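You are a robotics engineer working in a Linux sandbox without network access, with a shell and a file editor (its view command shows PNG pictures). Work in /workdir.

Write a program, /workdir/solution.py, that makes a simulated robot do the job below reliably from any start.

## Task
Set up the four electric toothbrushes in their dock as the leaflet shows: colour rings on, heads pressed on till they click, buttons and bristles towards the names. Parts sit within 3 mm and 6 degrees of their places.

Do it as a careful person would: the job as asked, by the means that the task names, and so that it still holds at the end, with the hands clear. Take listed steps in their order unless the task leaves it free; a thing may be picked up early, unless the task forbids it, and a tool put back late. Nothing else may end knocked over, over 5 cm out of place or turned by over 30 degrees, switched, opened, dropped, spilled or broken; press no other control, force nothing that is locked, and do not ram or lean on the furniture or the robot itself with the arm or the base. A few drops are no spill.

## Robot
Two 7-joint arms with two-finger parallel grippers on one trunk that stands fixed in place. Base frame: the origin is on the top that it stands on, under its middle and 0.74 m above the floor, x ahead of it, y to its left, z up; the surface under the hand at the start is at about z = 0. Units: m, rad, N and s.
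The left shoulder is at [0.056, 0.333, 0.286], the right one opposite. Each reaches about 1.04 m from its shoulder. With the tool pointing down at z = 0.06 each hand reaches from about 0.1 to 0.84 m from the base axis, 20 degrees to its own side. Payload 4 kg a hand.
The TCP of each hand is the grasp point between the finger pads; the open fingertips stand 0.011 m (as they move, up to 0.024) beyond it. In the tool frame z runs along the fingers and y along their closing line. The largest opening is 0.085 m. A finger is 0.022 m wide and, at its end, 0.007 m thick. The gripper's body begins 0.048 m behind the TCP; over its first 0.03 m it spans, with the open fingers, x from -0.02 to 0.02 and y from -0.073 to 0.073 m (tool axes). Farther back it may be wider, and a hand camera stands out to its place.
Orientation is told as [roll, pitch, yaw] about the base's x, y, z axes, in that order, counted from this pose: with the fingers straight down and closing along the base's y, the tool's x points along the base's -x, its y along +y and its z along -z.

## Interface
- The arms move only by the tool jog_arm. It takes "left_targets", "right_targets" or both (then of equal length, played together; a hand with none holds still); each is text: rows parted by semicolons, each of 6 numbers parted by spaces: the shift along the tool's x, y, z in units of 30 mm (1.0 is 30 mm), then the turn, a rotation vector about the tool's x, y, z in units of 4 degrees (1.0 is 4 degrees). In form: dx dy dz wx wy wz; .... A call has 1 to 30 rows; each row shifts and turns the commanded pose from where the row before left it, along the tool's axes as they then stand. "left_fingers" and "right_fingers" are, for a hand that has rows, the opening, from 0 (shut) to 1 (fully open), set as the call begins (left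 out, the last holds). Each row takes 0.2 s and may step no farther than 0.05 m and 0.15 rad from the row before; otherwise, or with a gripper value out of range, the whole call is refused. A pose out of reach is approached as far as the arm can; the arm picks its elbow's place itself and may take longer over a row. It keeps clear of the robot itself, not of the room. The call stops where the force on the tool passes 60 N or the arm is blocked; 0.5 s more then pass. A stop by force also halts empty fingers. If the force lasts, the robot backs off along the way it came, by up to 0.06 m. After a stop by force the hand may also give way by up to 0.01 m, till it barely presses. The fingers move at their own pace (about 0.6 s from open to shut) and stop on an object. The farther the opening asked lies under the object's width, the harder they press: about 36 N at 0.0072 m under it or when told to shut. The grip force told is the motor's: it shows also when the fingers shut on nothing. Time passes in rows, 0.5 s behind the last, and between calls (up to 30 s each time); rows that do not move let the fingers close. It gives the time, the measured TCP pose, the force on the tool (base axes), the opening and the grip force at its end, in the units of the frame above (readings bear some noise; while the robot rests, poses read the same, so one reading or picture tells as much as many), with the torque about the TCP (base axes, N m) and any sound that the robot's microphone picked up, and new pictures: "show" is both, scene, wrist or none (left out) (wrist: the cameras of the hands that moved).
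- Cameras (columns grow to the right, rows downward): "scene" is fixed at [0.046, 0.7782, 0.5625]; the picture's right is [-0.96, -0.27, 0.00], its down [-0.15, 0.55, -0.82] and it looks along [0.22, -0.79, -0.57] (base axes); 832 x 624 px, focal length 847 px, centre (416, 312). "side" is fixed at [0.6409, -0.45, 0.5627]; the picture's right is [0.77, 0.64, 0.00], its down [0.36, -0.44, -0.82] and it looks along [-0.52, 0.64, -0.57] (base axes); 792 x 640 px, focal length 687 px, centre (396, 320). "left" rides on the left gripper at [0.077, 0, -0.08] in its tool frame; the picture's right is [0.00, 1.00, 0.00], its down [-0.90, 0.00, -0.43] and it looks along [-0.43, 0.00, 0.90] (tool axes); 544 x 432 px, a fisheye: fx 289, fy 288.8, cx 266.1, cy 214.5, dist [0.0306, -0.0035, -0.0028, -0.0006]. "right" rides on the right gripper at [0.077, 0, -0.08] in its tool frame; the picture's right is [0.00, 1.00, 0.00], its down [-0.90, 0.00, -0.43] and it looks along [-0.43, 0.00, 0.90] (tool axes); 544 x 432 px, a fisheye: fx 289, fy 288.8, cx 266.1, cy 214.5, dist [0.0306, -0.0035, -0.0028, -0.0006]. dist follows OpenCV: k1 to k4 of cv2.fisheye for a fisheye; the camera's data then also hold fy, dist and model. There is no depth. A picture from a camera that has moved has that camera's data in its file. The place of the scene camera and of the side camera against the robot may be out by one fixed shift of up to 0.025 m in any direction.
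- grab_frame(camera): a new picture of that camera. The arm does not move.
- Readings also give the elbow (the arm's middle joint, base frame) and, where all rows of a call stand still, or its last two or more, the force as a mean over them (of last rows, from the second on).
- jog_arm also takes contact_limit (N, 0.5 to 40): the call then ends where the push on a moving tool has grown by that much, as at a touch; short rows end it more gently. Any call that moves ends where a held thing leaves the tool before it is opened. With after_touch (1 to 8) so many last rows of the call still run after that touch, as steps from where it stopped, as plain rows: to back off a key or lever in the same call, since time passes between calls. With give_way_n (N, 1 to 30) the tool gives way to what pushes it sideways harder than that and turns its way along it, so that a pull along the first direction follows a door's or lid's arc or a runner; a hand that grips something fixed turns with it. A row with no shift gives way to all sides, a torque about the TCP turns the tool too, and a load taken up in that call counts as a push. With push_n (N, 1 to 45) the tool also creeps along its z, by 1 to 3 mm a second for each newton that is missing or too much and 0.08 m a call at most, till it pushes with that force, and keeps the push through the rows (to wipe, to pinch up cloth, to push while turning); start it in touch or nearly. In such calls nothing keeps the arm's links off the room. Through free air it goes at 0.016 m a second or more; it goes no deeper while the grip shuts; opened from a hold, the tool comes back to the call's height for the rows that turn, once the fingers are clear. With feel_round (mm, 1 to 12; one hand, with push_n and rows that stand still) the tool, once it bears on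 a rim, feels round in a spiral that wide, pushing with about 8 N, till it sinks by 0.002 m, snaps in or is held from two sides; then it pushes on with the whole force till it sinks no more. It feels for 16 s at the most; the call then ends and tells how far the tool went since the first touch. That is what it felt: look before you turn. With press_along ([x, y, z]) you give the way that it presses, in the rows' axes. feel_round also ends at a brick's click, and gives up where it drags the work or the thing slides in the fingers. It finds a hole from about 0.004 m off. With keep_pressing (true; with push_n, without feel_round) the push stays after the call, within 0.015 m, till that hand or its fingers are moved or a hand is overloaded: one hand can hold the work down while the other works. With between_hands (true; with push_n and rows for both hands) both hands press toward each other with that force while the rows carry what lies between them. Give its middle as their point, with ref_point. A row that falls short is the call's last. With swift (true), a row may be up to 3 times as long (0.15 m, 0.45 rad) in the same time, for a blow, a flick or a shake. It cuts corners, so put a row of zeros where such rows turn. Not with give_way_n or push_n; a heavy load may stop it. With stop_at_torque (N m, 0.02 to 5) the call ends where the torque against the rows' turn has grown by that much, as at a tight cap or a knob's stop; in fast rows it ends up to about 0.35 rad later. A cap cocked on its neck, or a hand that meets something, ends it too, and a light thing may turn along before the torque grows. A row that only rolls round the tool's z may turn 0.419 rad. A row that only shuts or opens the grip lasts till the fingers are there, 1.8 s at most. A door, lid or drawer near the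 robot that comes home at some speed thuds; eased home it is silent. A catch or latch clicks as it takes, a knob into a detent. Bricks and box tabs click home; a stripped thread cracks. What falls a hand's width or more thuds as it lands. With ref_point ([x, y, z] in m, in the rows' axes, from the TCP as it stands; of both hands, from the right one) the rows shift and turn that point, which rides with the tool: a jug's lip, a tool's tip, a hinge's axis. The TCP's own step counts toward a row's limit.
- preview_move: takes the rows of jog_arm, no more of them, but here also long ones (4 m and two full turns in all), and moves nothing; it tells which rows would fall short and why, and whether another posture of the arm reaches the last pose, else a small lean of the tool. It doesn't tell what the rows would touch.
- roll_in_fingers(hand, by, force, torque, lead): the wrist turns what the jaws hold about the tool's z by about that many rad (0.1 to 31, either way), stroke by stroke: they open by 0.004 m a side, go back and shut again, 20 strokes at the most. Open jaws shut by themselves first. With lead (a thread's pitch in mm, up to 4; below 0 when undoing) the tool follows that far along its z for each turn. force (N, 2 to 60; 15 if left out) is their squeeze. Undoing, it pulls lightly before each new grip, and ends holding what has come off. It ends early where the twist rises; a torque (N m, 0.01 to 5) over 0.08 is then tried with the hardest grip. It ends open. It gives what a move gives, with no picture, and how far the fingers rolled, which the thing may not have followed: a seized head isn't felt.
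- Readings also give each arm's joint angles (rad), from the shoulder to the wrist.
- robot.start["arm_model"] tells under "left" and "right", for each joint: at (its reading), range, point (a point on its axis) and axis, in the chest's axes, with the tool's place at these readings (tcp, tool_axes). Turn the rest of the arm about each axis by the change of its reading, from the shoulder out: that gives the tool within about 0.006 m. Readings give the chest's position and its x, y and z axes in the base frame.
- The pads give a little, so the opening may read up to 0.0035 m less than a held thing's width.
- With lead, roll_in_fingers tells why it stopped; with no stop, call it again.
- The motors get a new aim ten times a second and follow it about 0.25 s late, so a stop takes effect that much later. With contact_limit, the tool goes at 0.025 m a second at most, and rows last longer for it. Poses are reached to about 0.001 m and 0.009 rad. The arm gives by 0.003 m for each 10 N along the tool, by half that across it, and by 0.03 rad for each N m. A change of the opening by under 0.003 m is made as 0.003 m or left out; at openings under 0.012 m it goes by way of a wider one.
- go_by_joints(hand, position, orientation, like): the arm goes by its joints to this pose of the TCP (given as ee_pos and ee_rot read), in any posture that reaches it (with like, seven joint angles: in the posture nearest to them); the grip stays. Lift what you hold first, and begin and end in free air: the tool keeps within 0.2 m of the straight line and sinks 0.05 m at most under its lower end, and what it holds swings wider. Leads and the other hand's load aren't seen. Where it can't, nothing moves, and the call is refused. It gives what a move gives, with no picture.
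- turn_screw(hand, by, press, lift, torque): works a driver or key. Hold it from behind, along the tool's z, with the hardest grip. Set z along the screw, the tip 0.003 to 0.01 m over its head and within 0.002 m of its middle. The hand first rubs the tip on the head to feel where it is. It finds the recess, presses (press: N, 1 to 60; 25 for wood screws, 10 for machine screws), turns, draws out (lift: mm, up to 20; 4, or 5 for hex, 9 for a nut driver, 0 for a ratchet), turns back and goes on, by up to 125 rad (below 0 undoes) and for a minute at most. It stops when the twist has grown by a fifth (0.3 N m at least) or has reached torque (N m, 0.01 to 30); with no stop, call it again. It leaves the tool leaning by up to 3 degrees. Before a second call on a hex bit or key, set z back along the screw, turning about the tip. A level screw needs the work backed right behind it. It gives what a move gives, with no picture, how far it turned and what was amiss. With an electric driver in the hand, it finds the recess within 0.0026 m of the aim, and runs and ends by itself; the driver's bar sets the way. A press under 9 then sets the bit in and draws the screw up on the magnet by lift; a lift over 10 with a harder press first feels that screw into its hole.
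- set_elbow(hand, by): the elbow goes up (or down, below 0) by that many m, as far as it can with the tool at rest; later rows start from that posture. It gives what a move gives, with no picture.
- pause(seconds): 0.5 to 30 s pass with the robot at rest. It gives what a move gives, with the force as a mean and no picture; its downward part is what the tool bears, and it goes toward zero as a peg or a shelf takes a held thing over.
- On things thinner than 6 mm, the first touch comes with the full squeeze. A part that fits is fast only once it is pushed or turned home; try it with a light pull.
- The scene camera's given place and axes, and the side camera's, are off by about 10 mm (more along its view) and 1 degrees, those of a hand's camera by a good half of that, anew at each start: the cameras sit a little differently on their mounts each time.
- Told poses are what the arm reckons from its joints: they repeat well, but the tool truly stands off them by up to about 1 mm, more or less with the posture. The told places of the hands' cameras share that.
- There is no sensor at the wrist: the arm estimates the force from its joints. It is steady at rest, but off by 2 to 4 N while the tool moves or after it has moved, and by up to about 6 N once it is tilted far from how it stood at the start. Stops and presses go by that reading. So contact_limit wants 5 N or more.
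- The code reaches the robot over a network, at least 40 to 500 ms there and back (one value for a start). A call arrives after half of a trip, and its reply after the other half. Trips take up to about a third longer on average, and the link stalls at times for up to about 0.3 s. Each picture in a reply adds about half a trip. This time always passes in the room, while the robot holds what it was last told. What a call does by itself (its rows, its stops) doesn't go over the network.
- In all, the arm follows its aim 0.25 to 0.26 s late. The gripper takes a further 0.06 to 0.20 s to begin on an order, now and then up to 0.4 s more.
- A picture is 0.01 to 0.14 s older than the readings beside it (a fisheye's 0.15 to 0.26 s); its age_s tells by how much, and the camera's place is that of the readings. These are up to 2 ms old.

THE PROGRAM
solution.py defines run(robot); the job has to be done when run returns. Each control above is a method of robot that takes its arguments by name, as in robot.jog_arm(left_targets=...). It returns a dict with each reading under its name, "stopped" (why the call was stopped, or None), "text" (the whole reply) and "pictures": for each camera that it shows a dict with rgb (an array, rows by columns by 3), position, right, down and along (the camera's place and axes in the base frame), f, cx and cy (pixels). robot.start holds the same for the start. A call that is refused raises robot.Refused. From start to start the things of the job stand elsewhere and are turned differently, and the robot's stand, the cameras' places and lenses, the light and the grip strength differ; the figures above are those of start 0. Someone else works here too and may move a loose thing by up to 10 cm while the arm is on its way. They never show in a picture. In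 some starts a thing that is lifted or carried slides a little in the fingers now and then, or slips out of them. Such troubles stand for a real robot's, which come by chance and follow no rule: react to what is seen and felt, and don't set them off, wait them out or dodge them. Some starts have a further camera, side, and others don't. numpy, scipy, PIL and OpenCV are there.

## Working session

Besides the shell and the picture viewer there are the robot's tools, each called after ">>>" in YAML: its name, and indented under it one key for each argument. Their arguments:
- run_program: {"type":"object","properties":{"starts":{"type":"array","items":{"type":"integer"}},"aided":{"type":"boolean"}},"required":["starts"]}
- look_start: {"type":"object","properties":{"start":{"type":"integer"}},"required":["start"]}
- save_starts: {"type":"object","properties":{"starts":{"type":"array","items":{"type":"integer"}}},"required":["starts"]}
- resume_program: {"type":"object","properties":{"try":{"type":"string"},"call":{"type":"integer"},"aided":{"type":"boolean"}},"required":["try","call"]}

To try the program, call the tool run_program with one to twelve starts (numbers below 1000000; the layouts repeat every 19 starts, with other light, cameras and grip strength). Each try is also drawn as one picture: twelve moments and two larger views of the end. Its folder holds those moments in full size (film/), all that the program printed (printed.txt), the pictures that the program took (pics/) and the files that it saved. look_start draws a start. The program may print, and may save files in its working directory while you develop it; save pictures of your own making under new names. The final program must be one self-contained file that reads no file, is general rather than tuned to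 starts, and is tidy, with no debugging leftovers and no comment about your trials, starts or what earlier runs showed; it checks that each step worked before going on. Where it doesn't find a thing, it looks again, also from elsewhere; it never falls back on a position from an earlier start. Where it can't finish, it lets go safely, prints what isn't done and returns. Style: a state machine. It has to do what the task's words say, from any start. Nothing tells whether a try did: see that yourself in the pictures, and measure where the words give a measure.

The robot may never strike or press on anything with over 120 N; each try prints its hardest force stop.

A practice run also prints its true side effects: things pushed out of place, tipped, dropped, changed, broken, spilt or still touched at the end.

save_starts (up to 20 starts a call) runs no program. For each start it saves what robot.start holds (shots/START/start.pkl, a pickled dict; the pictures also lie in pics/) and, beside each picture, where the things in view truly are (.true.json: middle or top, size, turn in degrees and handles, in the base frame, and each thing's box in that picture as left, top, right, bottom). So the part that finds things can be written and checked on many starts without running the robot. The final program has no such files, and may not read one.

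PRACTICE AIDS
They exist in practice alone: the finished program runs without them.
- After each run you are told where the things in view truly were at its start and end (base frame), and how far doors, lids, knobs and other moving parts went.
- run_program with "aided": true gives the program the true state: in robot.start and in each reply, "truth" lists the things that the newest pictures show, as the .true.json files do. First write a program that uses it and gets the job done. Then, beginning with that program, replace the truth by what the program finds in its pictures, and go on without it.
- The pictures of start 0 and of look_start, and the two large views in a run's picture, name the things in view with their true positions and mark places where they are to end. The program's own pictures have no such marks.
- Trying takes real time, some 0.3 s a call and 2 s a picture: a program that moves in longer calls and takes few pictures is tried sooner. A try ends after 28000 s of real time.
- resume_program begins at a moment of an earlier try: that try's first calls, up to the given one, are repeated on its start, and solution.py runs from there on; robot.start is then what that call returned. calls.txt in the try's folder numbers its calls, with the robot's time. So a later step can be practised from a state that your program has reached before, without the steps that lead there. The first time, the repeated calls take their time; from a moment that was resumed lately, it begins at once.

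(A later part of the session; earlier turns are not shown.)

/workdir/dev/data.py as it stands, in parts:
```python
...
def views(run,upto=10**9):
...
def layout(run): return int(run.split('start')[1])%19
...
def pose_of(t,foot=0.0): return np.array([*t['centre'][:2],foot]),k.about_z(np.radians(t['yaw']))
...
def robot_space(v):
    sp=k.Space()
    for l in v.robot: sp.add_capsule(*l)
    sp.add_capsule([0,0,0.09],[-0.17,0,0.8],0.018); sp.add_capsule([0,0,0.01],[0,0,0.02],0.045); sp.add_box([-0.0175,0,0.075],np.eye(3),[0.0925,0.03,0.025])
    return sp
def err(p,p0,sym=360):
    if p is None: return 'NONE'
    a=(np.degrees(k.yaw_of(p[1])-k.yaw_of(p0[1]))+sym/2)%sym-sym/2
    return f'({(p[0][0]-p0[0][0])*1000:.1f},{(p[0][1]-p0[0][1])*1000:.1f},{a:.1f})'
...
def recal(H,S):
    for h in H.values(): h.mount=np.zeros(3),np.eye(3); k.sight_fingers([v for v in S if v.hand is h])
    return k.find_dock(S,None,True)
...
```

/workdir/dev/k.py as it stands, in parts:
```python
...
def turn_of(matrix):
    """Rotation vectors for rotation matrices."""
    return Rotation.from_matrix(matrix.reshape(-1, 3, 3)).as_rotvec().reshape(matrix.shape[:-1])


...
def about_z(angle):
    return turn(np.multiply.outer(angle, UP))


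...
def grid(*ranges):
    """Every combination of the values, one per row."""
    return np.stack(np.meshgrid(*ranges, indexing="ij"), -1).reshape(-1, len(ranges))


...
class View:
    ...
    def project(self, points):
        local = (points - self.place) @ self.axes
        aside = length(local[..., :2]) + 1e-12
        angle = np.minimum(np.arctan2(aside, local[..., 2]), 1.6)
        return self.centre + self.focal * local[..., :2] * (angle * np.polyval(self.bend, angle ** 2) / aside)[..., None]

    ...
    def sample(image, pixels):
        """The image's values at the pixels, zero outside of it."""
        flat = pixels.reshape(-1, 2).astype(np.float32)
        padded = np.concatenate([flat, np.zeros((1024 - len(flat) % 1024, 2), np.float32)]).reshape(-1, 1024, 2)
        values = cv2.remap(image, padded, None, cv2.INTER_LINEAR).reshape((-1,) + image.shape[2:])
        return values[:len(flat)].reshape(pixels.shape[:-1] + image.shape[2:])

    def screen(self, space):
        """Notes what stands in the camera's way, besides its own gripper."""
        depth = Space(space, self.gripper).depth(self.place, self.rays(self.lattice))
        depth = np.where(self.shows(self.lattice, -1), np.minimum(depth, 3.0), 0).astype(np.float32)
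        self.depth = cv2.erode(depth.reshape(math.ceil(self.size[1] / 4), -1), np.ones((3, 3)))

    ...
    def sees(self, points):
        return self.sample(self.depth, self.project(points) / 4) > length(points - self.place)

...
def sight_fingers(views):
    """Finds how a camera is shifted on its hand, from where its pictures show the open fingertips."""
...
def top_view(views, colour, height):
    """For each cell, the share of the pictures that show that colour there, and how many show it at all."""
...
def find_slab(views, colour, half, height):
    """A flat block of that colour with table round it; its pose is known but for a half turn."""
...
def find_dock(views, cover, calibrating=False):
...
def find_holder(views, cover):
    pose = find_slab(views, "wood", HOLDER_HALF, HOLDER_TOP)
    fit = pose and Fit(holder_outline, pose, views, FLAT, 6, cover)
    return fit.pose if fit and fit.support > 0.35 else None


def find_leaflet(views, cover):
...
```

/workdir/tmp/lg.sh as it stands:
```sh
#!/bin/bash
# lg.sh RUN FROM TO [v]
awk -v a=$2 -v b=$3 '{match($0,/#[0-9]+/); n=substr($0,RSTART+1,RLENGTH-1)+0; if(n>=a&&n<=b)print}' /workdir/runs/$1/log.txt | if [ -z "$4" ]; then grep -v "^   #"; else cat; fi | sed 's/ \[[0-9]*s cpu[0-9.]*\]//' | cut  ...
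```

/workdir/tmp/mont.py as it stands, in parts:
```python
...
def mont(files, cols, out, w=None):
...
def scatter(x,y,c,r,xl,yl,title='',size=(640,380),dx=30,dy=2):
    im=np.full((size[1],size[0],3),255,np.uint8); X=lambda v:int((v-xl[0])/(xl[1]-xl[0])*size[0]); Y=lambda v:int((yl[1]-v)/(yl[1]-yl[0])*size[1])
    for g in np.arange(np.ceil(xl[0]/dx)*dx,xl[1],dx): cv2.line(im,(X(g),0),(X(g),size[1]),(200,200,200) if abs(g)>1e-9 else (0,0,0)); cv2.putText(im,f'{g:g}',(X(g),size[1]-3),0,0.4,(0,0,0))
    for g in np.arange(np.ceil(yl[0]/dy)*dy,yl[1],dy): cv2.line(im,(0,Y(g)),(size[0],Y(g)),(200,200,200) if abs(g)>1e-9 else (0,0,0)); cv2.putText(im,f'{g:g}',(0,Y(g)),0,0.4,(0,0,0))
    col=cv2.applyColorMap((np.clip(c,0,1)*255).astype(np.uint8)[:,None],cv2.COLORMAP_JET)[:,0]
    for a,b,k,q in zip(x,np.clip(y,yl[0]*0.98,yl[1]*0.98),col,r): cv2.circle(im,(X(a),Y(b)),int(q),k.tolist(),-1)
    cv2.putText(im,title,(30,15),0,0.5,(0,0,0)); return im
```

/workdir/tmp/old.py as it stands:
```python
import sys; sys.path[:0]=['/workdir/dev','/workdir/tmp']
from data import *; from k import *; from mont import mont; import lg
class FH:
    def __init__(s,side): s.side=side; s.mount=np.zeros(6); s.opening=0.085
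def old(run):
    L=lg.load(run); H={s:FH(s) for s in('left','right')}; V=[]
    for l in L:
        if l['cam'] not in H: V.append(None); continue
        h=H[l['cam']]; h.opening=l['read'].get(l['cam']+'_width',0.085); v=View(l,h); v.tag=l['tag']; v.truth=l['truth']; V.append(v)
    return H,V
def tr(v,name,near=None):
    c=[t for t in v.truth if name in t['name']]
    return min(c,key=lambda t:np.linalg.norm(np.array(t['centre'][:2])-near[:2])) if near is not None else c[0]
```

```bash
cd /workdir; tmp/lg.sh 014_start47 90 630 | grep -v "CHOOSE [A-Za-z0-9]* *$\|CARRY [A-Za-z0-9]* *$\|RECOVER\|GRASP [A-Za-z0-9]* *$" | python3 -c "
import sys,re
for l in sys.stdin: print(l.rstrip()[:125])"; python - <<'E'
import re
for run in ('014_start47','014_start42','014_start43'):
  for l in open(f'/workdir/runs/{run}/log.txt'):
    if 'SEARCH' in l and 'TROUBLE' not in l:
        w=l.split(); print(run[-2:],w[0],[x for x in w[3:] if x.startswith(w[2]) or 'LOST' in x])
E
```

```text
#95 SABOTAGE Ha2 before CARRY
#96-97 INSERT Ha2 TROUBLE the pink handle has left the fingers
#99-104 SEARCH Ha2 Ha0(2,1,0,0°) Ha1(1,1,0,-1°) Ha2(5,0,6,-86°,tilt91/88) Ha3(1,-0,0,1°) Ri0(2,1,0) Ri1(-1,-1,0) Ri2(2,-1,0) 
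#104-104 CHOOSE Ha2 left cost 6.2 pitch 65 rise 0.20 aside False
#121-126 INSERT Ha2 gap -0.9 F [-2.4  1.7 -0.3]
#126-129 RELEASE Ha2 (0,1,0,-107°)
#129-135 SEARCH Ha2 Ha0(2,1,0,0°) Ha1(1,1,0,-1°) Ha2(0,-1,1,-107°) Ha3(1,-0,0,1°) Ri0(2,1,0) Ri1(-1,-1,0) Ri2(2,-1,0) Ri3(1,2
#135-135 CHOOSE Ha3 right cost 1.6 pitch 0 rise 0.21 aside False
#150-151 CARRY Ha3 TROUBLE stopped (right hand): the held thing left the tool; the commanded pose is now the measured one
#153-158 SEARCH Ha3 Ha0(2,1,0,0°) Ha1(1,1,0,-1°) Ha2(0,-1,1,-107°) Ha3(6,5,-1,89°,tilt91/92) Ri0(2,1,0) Ri1(-1,-1,0) Ri2(2,-1
#158-158 CHOOSE Ha3 left cost 4.3 pitch 55 rise 0.20 aside False
#175-180 INSERT Ha3 gap -0.5 F [-0.9  0.1 -0.2]
#180-183 RELEASE Ha3 (2,2,0,112°)
#183-189 SEARCH Ha3 Ha0(2,1,0,0°) Ha1(1,1,0,-1°) Ha2(0,-1,1,-107°) Ha3(1,0,0,112°) Ri0(2,1,0) Ri1(-1,-1,0) Ri2(2,-1,0) Ri3(1,
#189-191 INSPECT Ha0 Ha0(2,1,0,2°)d1.4 Ha1(1,1,0,-0°)d1.4 Ha2(0,-1,1,-107°)dinf Ha3(1,0,0,112°)dinf
#191-193 INSPECT Ha2 Ha0(2,1,0,2°)d1.4 Ha1(1,1,0,-0°)d1.4 Ha2(0,-1,1,-107°)dinf Ha3(1,0,0,112°)dinf
#193-195 INSPECT Ha2 Ha0(2,1,0,2°)d1.4 Ha1(1,1,0,-0°)d1.4 Ha2(0,-1,1,-107°)dinf Ha3(1,0,0,1°)d1.4
#195-197 INSPECT Ha2 Ha0(2,1,0,2°)d1.2 Ha1(1,1,0,-0°)d1.0 Ha2(0,-1,1,1°)d1.3 Ha3(1,0,0,1°)d1.4
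#197-197 CHOOSE Ha2 left cost 1.0 pitch 0 rise 0.19 aside False
#210-215 INSERT Ha2 gap 0.1 F [ 0.9  1.3 -2.2]
#215-218 RELEASE Ha2 (1,-0,0,0°)
#218-221 INSPECT Ha2 Ha0(2,1,0,2°)d1.0 Ha1(1,1,0,-1°)d0.9 Ha2(1,-0,0,0°)d1.4 Ha3(1,0,0,1°)d1.4
#221-221 CHOOSE Ha3 left cost 1.4 pitch 0 rise 0.19 aside False
#234-239 INSERT Ha3 gap 0.3 F [ 1.8 -0.2 -0.7]
#239-242 RELEASE Ha3 (-1,-0,-0,-1°)
#242-245 INSPECT Ha3 Ha0(2,1,0,1°)d0.9 Ha1(1,1,0,-1°)d0.9 Ha2(1,-0,0,0°)d1.0 Ha3(-1,-0,-0,1°)d1.6
#245-245 CHOOSE Ri0 left cost 1.2 pitch 15 rise 0.21 aside False
#258-263 INSERT Ri0 gap 0.1 F [ 1.  -0.5  0.3]
#263-266 RELEASE Ri0 (1,-0,0)
#266-266 CHOOSE Ri1 left cost 1.2 pitch 15 rise 0.21 aside False
#278-279 CARRY Ri1 TROUBLE stopped (left hand): the held thing left the tool; the commanded pose is now the measured one
#281-286 SEARCH Ri1 Ha0? Ha1? Ha2? Ha3? Ri0? Ri1? Ri2? Ri3? He0? He1? He2? He3?
#286-286 CHOOSE Ri1 left cost 0.5 pitch 0 rise 0.21 aside False
#299-304 INSERT Ri1 gap 0.6 F [ 3.7 -1.4  1.4]
#304-307 RELEASE Ri1 (-0,0,0,tilt180/0)
#307-307 CHOOSE Ri2 left cost 0.5 pitch 0 rise 0.21 aside False
#321 SABOTAGE Ri2 before CARRY
#322-323 INSERT Ri2 TROUBLE the yellow ring has left the fingers
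#325-330 SEARCH Ri2 Ha0(1,-0,-0,1°) Ha1(1,-0,0,-1°) Ha2(1,-0,0,0°) Ha3(-1,-0,-0,1°) Ri0(1,-0,0) Ri1(-0,0,0,tilt180/0) Ri2(0,1
#330-330 CHOOSE Ri2 left cost 0.7 pitch 0 rise 0.21 aside False
#343-348 INSERT Ri2 gap 0.2 F [-0.4 -0.2 -0.2]
#348-351 RELEASE Ri2 (0,-0,-0,tilt180/0)
#351-351 CHOOSE Ri3 left cost 2.0 pitch 15 rise 0.21 aside False
#364-369 INSERT Ri3 gap 1.5 F [ 1.  -0.6  0.4]
#369-372 RELEASE Ri3 (0,1,-0)
#372-372 CHOOSE He0 left cost 2.8 pitch 0 rise 0.20 aside False
#386 SABOTAGE He0 before CARRY
#387-388 INSERT He0 TROUBLE the head of the black brush has left the fingers
#390-399 SEARCH He0 Ha0(1,-0,-0,1°) Ha1(1,-0,0,-1°) Ha2(0,-1,-0,0°) Ha3(0,-0,-0,1°) Ri0(1,-0,0) Ri1(-0,0,0,tilt180/0) Ri2(0,-
#399-399 CHOOSE He0 right cost 5.4 pitch 65 rise 0.20 aside False
#399-409 GRASP He0 TROUBLE the hand met something on its way down to the head of the black brush
#411-411 CHOOSE He0 right cost 5.2 pitch 75 rise 0.20 aside False
#425-430 INSERT He0 gap 13.3 F [0.6 1.1 2.5]
#430-433 RELEASE He0 (-0,1,-9,-0°,tilt3/0)
#433-443 SEARCH He0 Ha0(-14,-6,-1,1°,tilt11/0) Ha1(1,-0,0,-1°) Ha2(0,-1,-0,0°) Ha3(0,-0,-0,1°) Ri0(-26,-11,1,tilt11/0) Ri1(-0
#443-443 CHOOSE He1 right cost 3.6 pitch 15 rise 0.20 aside False
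#456-461 INSERT He1 gap 12.1 F [ 0.4 -0.2  0.4]
#461-472 PRESS He1 home True
#472-475 RELEASE He1 (1,-0,1,0°)
#475-475 CHOOSE He2 right cost 3.7 pitch 15 rise 0.20 aside False
#488-493 INSERT He2 gap 14.3 F [-0.9 -0.8  1.5]
#493-511 PRESS He2 home False
#511-514 RELEASE He2 (0,0,-5,1°)
#514-514 CHOOSE He3 right cost 1.8 pitch 15 rise 0.20 aside False
#514-517 GRASP He3 TROUBLE something is not where it was
#518-533 SEARCH Ha0 Ha0(21,-32,-68,108°,tilt11/90) Ha1(1,-1,0,0°) Ha2(-9,13,-1,4°,tilt12/0) Ha3(0,-0,-0,1°) Ri0LOST Ri1(-0,-1
#533-540 SEARCH Ri0 Ha0LOST Ha1(2,-1,0,2°) Ha2(15,-5,-1,-9°,tilt11/0) Ha3(1,-0,-0,2°) Ri0(-6,-6,-134) Ri1(-0,0,0,tilt180/0) R
#540-544 SEARCH Ha0 Ha0(1,-0,0,-3°) Ha1(2,-1,0,2°) Ha2(14,-9,-1,-8°,tilt12/0) Ha3(1,-0,-0,2°) Ri0LOST Ri1(-0,0,0,tilt180/0) R
#544-549 SEARCH Ri0 Ha0(1,-0,0,-3°) Ha1(2,-1,0,2°) Ha2(14,-9,-1,-8°,tilt12/0) Ha3(1,-0,-0,2°) Ri0(1,1,1) Ri1(-0,0,0,tilt180/0
#549-553 SEARCH He0 Ha0(1,-0,0,-3°) Ha1(2,-1,0,2°) Ha2(14,-9,-1,-8°,tilt12/0) Ha3(1,-0,-0,2°) Ri0(1,1,1) Ri1(-0,0,0,tilt180/0
#553-571 SEARCH He2 Ha0(1,-0,0,-3°) Ha1(2,-1,0,2°) Ha2(0,-0,-0,-7°) Ha3(1,-0,-0,2°) Ri0(1,1,1) Ri1(-0,0,0,tilt180/0) Ri2(-1,-
#571-594 SURVEY He2 Ha0(1,-0,0,-3°) Ha1(2,-1,0,2°) Ha2(0,-0,-0,-7°) Ha3(1,-0,-0,2°) Ri0(1,1,1) Ri1(-0,0,0,tilt180/0) Ri2(-1,-
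#594-594 CHOOSE He3 right cost 4.2 pitch 15 rise 0.20 aside False
#606-608 CARRY He3 TROUBLE stopped (right hand): the held thing left the tool; the commanded pose is now the measured one
#610-618 SEARCH He3 Ha0(1,-0,0,-3°) Ha1(2,-1,0,2°) Ha2(0,-0,-0,-7°) Ha3(1,-0,-0,2°) Ri0(1,1,1) Ri1(-0,0,0,tilt180/0) Ri2(-1,-
#618-621 FINISH He3
47 #99-104 ['Ha2(5,0,6,-86°,tilt91/88)']
47 #129-135 ['Ha2(0,-1,1,-107°)']
47 #153-158 ['Ha3(6,5,-1,89°,tilt91/92)']
47 #183-189 ['Ha3(1,0,0,112°)']
47 #281-286 ['Ri1?']
47 #325-330 ['Ri2(0,1,0,tilt180/0)']
47 #390-399 ['He0(0,-0,1,-107°,tilt90/91)']
47 #433-443 ['He0(147,69,-197,164°,tilt9/87)']
47 #518-533 ['Ha0(21,-32,-68,108°,tilt11/90)', 'Ri0LOST', 'He0LOST', 'He2LOST']
47 #533-540 ['Ha0LOST', 'Ri0(-6,-6,-134)', 'He0LOST', 'He2LOST']
47 #540-544 ['Ha0(1,-0,0,-3°)', 'Ri0LOST', 'He0LOST', 'He2LOST']
47 #544-549 ['Ri0(1,1,1)', 'He0LOST', 'He2LOST']
47 #549-553 ['He0(108,-1,-185,-47°,tilt14/83)', 'He2LOST']
47 #553-571 ['He2LOST']
47 #610-618 ['He3(1,1,1,-96°,tilt90/91)']
42 #117-122 ['Ha3(0,1,1,11°)']
42 #145-150 ['He0(1,1,1,0°)']
42 #170-175 ['Ri0(-1,1,0,tilt180/0)']
42 #280-289 ['He0(1,-1,-0,22°,tilt93/95)']
42 #312-320 ['He0(-39,179,-193,158°)']
42 #353-358 ['He0(-0,1,-8,32°)']
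43 #78-101 ['Ha0LOST']
```

```bash
cd /workdir/tmp; cat > u24.py <<'E'
from old import *
np.set_printoptions(precision=3,suppress=True,linewidth=200)
run=sys.argv[1]; a=int(sys.argv[2]); H,V=views(run); V=V[a:a+12]; T=shot_truth(layout(run))
for v in V: v.arms=robot_space(v); v.screen(v.arms)
for h in H.values(): sight_fingers([v for v in V if v.hand is h]); print(h.side,h.mount[0]*1000)
print('slab',err(find_slab(V,'white',DOCK_HALF,DOCK_TOP),pose_of(T['toothbrush dock']),180))
d=find_dock(V,None,True); print('dock',err(d,pose_of(T['toothbrush dock'])),[turn_of(h.mount[1]) for h in H.values()],[h.table_tint for h in H.values()])
print('leaflet',find_leaflet(V,None),'holder',find_slab(V,'wood',HOLDER_HALF,HOLDER_TOP),find_holder(V,None))
tv=[cv2.resize((np.clip(top_view(V,c,z)[0],0,1)*255).astype(np.uint8)[::-1,::-1],(544,354)) for c,z in (('white',0.02),('wood',0.012),('table',0))]
mont([v.rgb[:,:,::-1] for v in V[0:12:2]]+[cv2.cvtColor(t,cv2.COLOR_GRAY2BGR) for t in tv],3,'/workdir/tmp/a.png',480)
E
python u24.py 014_start44 0
```

```text
left [-5.039  0.691  5.69 ]
right [-4.947 -2.539 -7.737]
slab (0.0,5.0,0.0)
dock (0.9,2.2,0.1) [array([-0.002, -0.006, -0.004]), array([ 0.009, -0.009, -0.005])] [array([ 0.439, -0.366,  4.257], dtype=float32), array([ 0.396, -0.34 ,  4.516], dtype=float32)]
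leaflet (array([ 0.488, -0.121,  0.001]), array([[ 0.558,  0.83 , -0.002],
       [-0.83 ,  0.558, -0.001],
       [ 0.   ,  0.002,  1.   ]])) holder (array([ 0.205, -0.325,  0.   ]), array([[-0.819, -0.574,  0.   ],
       [ 0.574, -0.819,  0.   ],
       [ 0.   ,  0.   ,  1.   ]])) None
```

View /workdir/tmp/a.png

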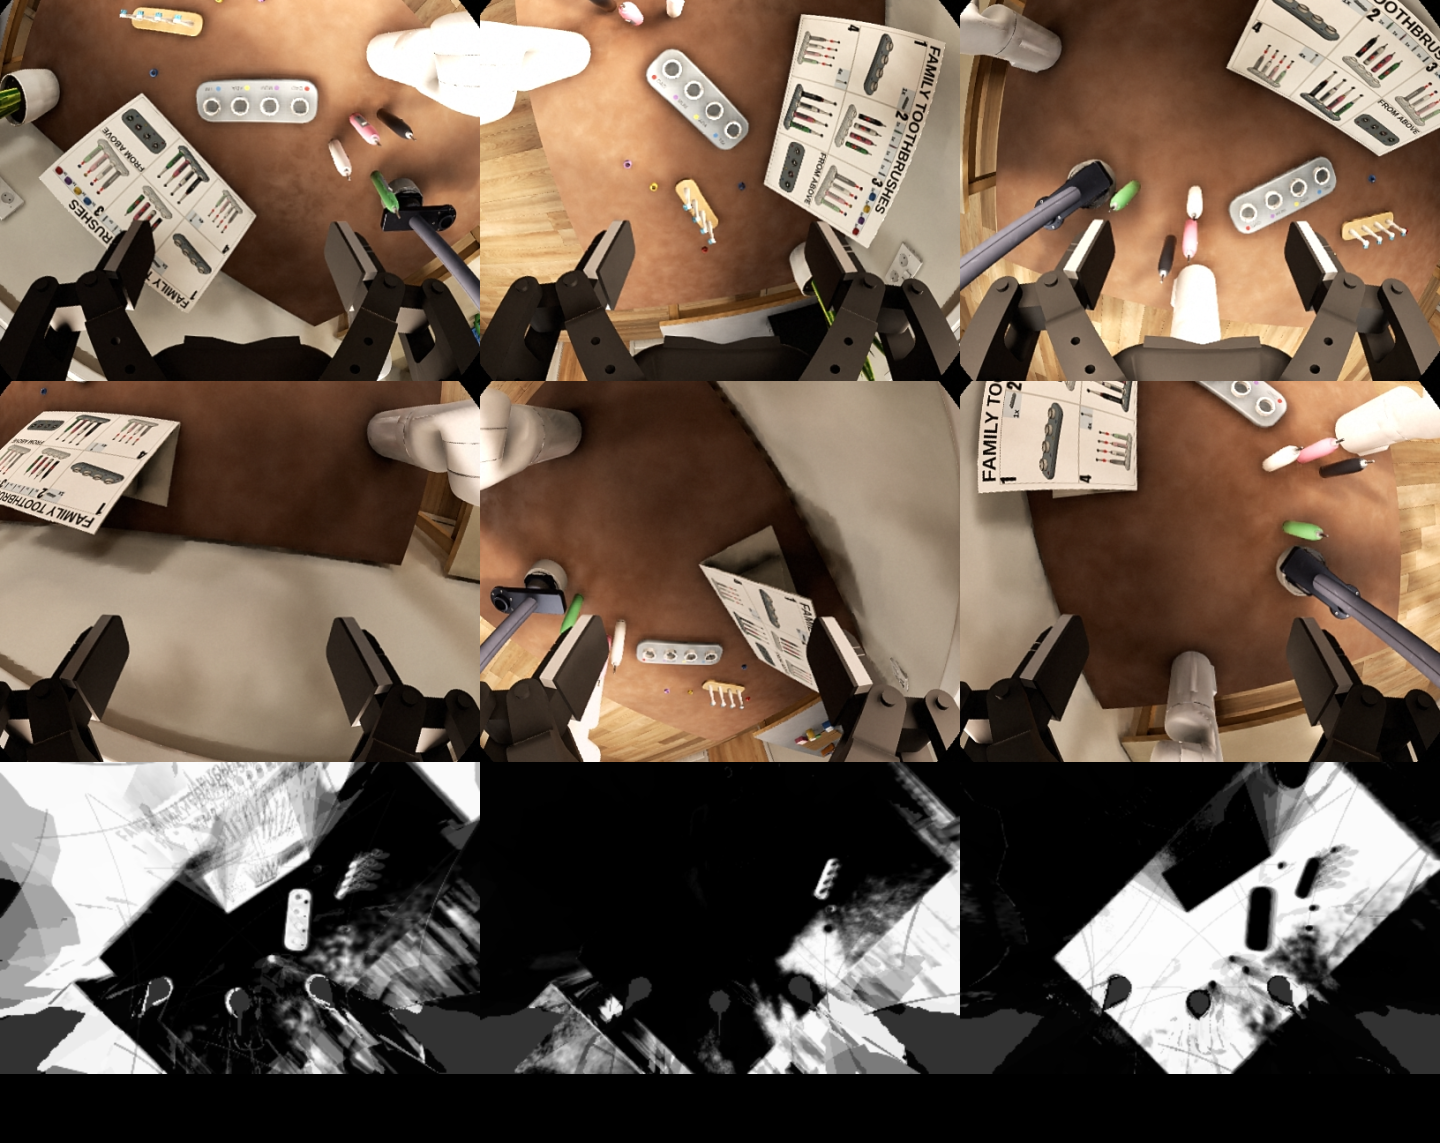

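```bash
cd /workdir/tmp; cat > u25.py <<'E'
from old import *
from mont import scatter
ims=[]
for run in ['014_start44','014_start43','014_start40','014_start41','014_start47','013_start1']:
    H,V=views(run,30); V=V[:12]; T=shot_truth(layout(run))
    for v in V: v.arms=robot_space(v); v.screen(v.arms)
    recal(H,V); rng=np.random.default_rng(0)
    P=rng.uniform((0,-0.45,0),(0.45,0.45,0),(3000,3)); P=P[(P@[1,1,0]<0.6)]
    hs=[np.array(x['centre']) for x in T['heads']]; hc=np.mean(hs,0)*(1,1,0); A=about_z(np.radians(T['heads'][0]['yaw']))
    W=hc+0.012*UP+grid([-0.04,0,0.04],[-0.015,0,0.015],[0])@A.T
    X=[];
    for v in V:
        if v.hand.side!='right': continue
        logs=np.log(cv2.GaussianBlur(v.rgb.astype(np.float32),(0,0),0.7)+8)
        for Q,c in ((P[rng.random(len(P))<0.3],0.1),(W,0.9)):
            Q=Q[v.sees(Q)]; L=v.sample(logs,v.project(Q)); X+=[(l.mean(),l[0]-l[1],l[2]-l[1],c) for l in L]
    X=np.array(X); X=X[np.argsort(X[:,3])]; r=1+(X[:,3]>0.5)
    ims.append(scatter(np.r_[X[:,0],X[:,0]],np.r_[X[:,1],X[:,2]],np.r_[X[:,3],X[:,3]],np.r_[r,r],(3,5.7),(-0.7,0.7),run,dx=0.5,dy=0.2,size=(500,400)))
mont(ims,3,'/workdir/tmp/a.png')
E
python u25.py && echo ok
```

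```text
ok
```

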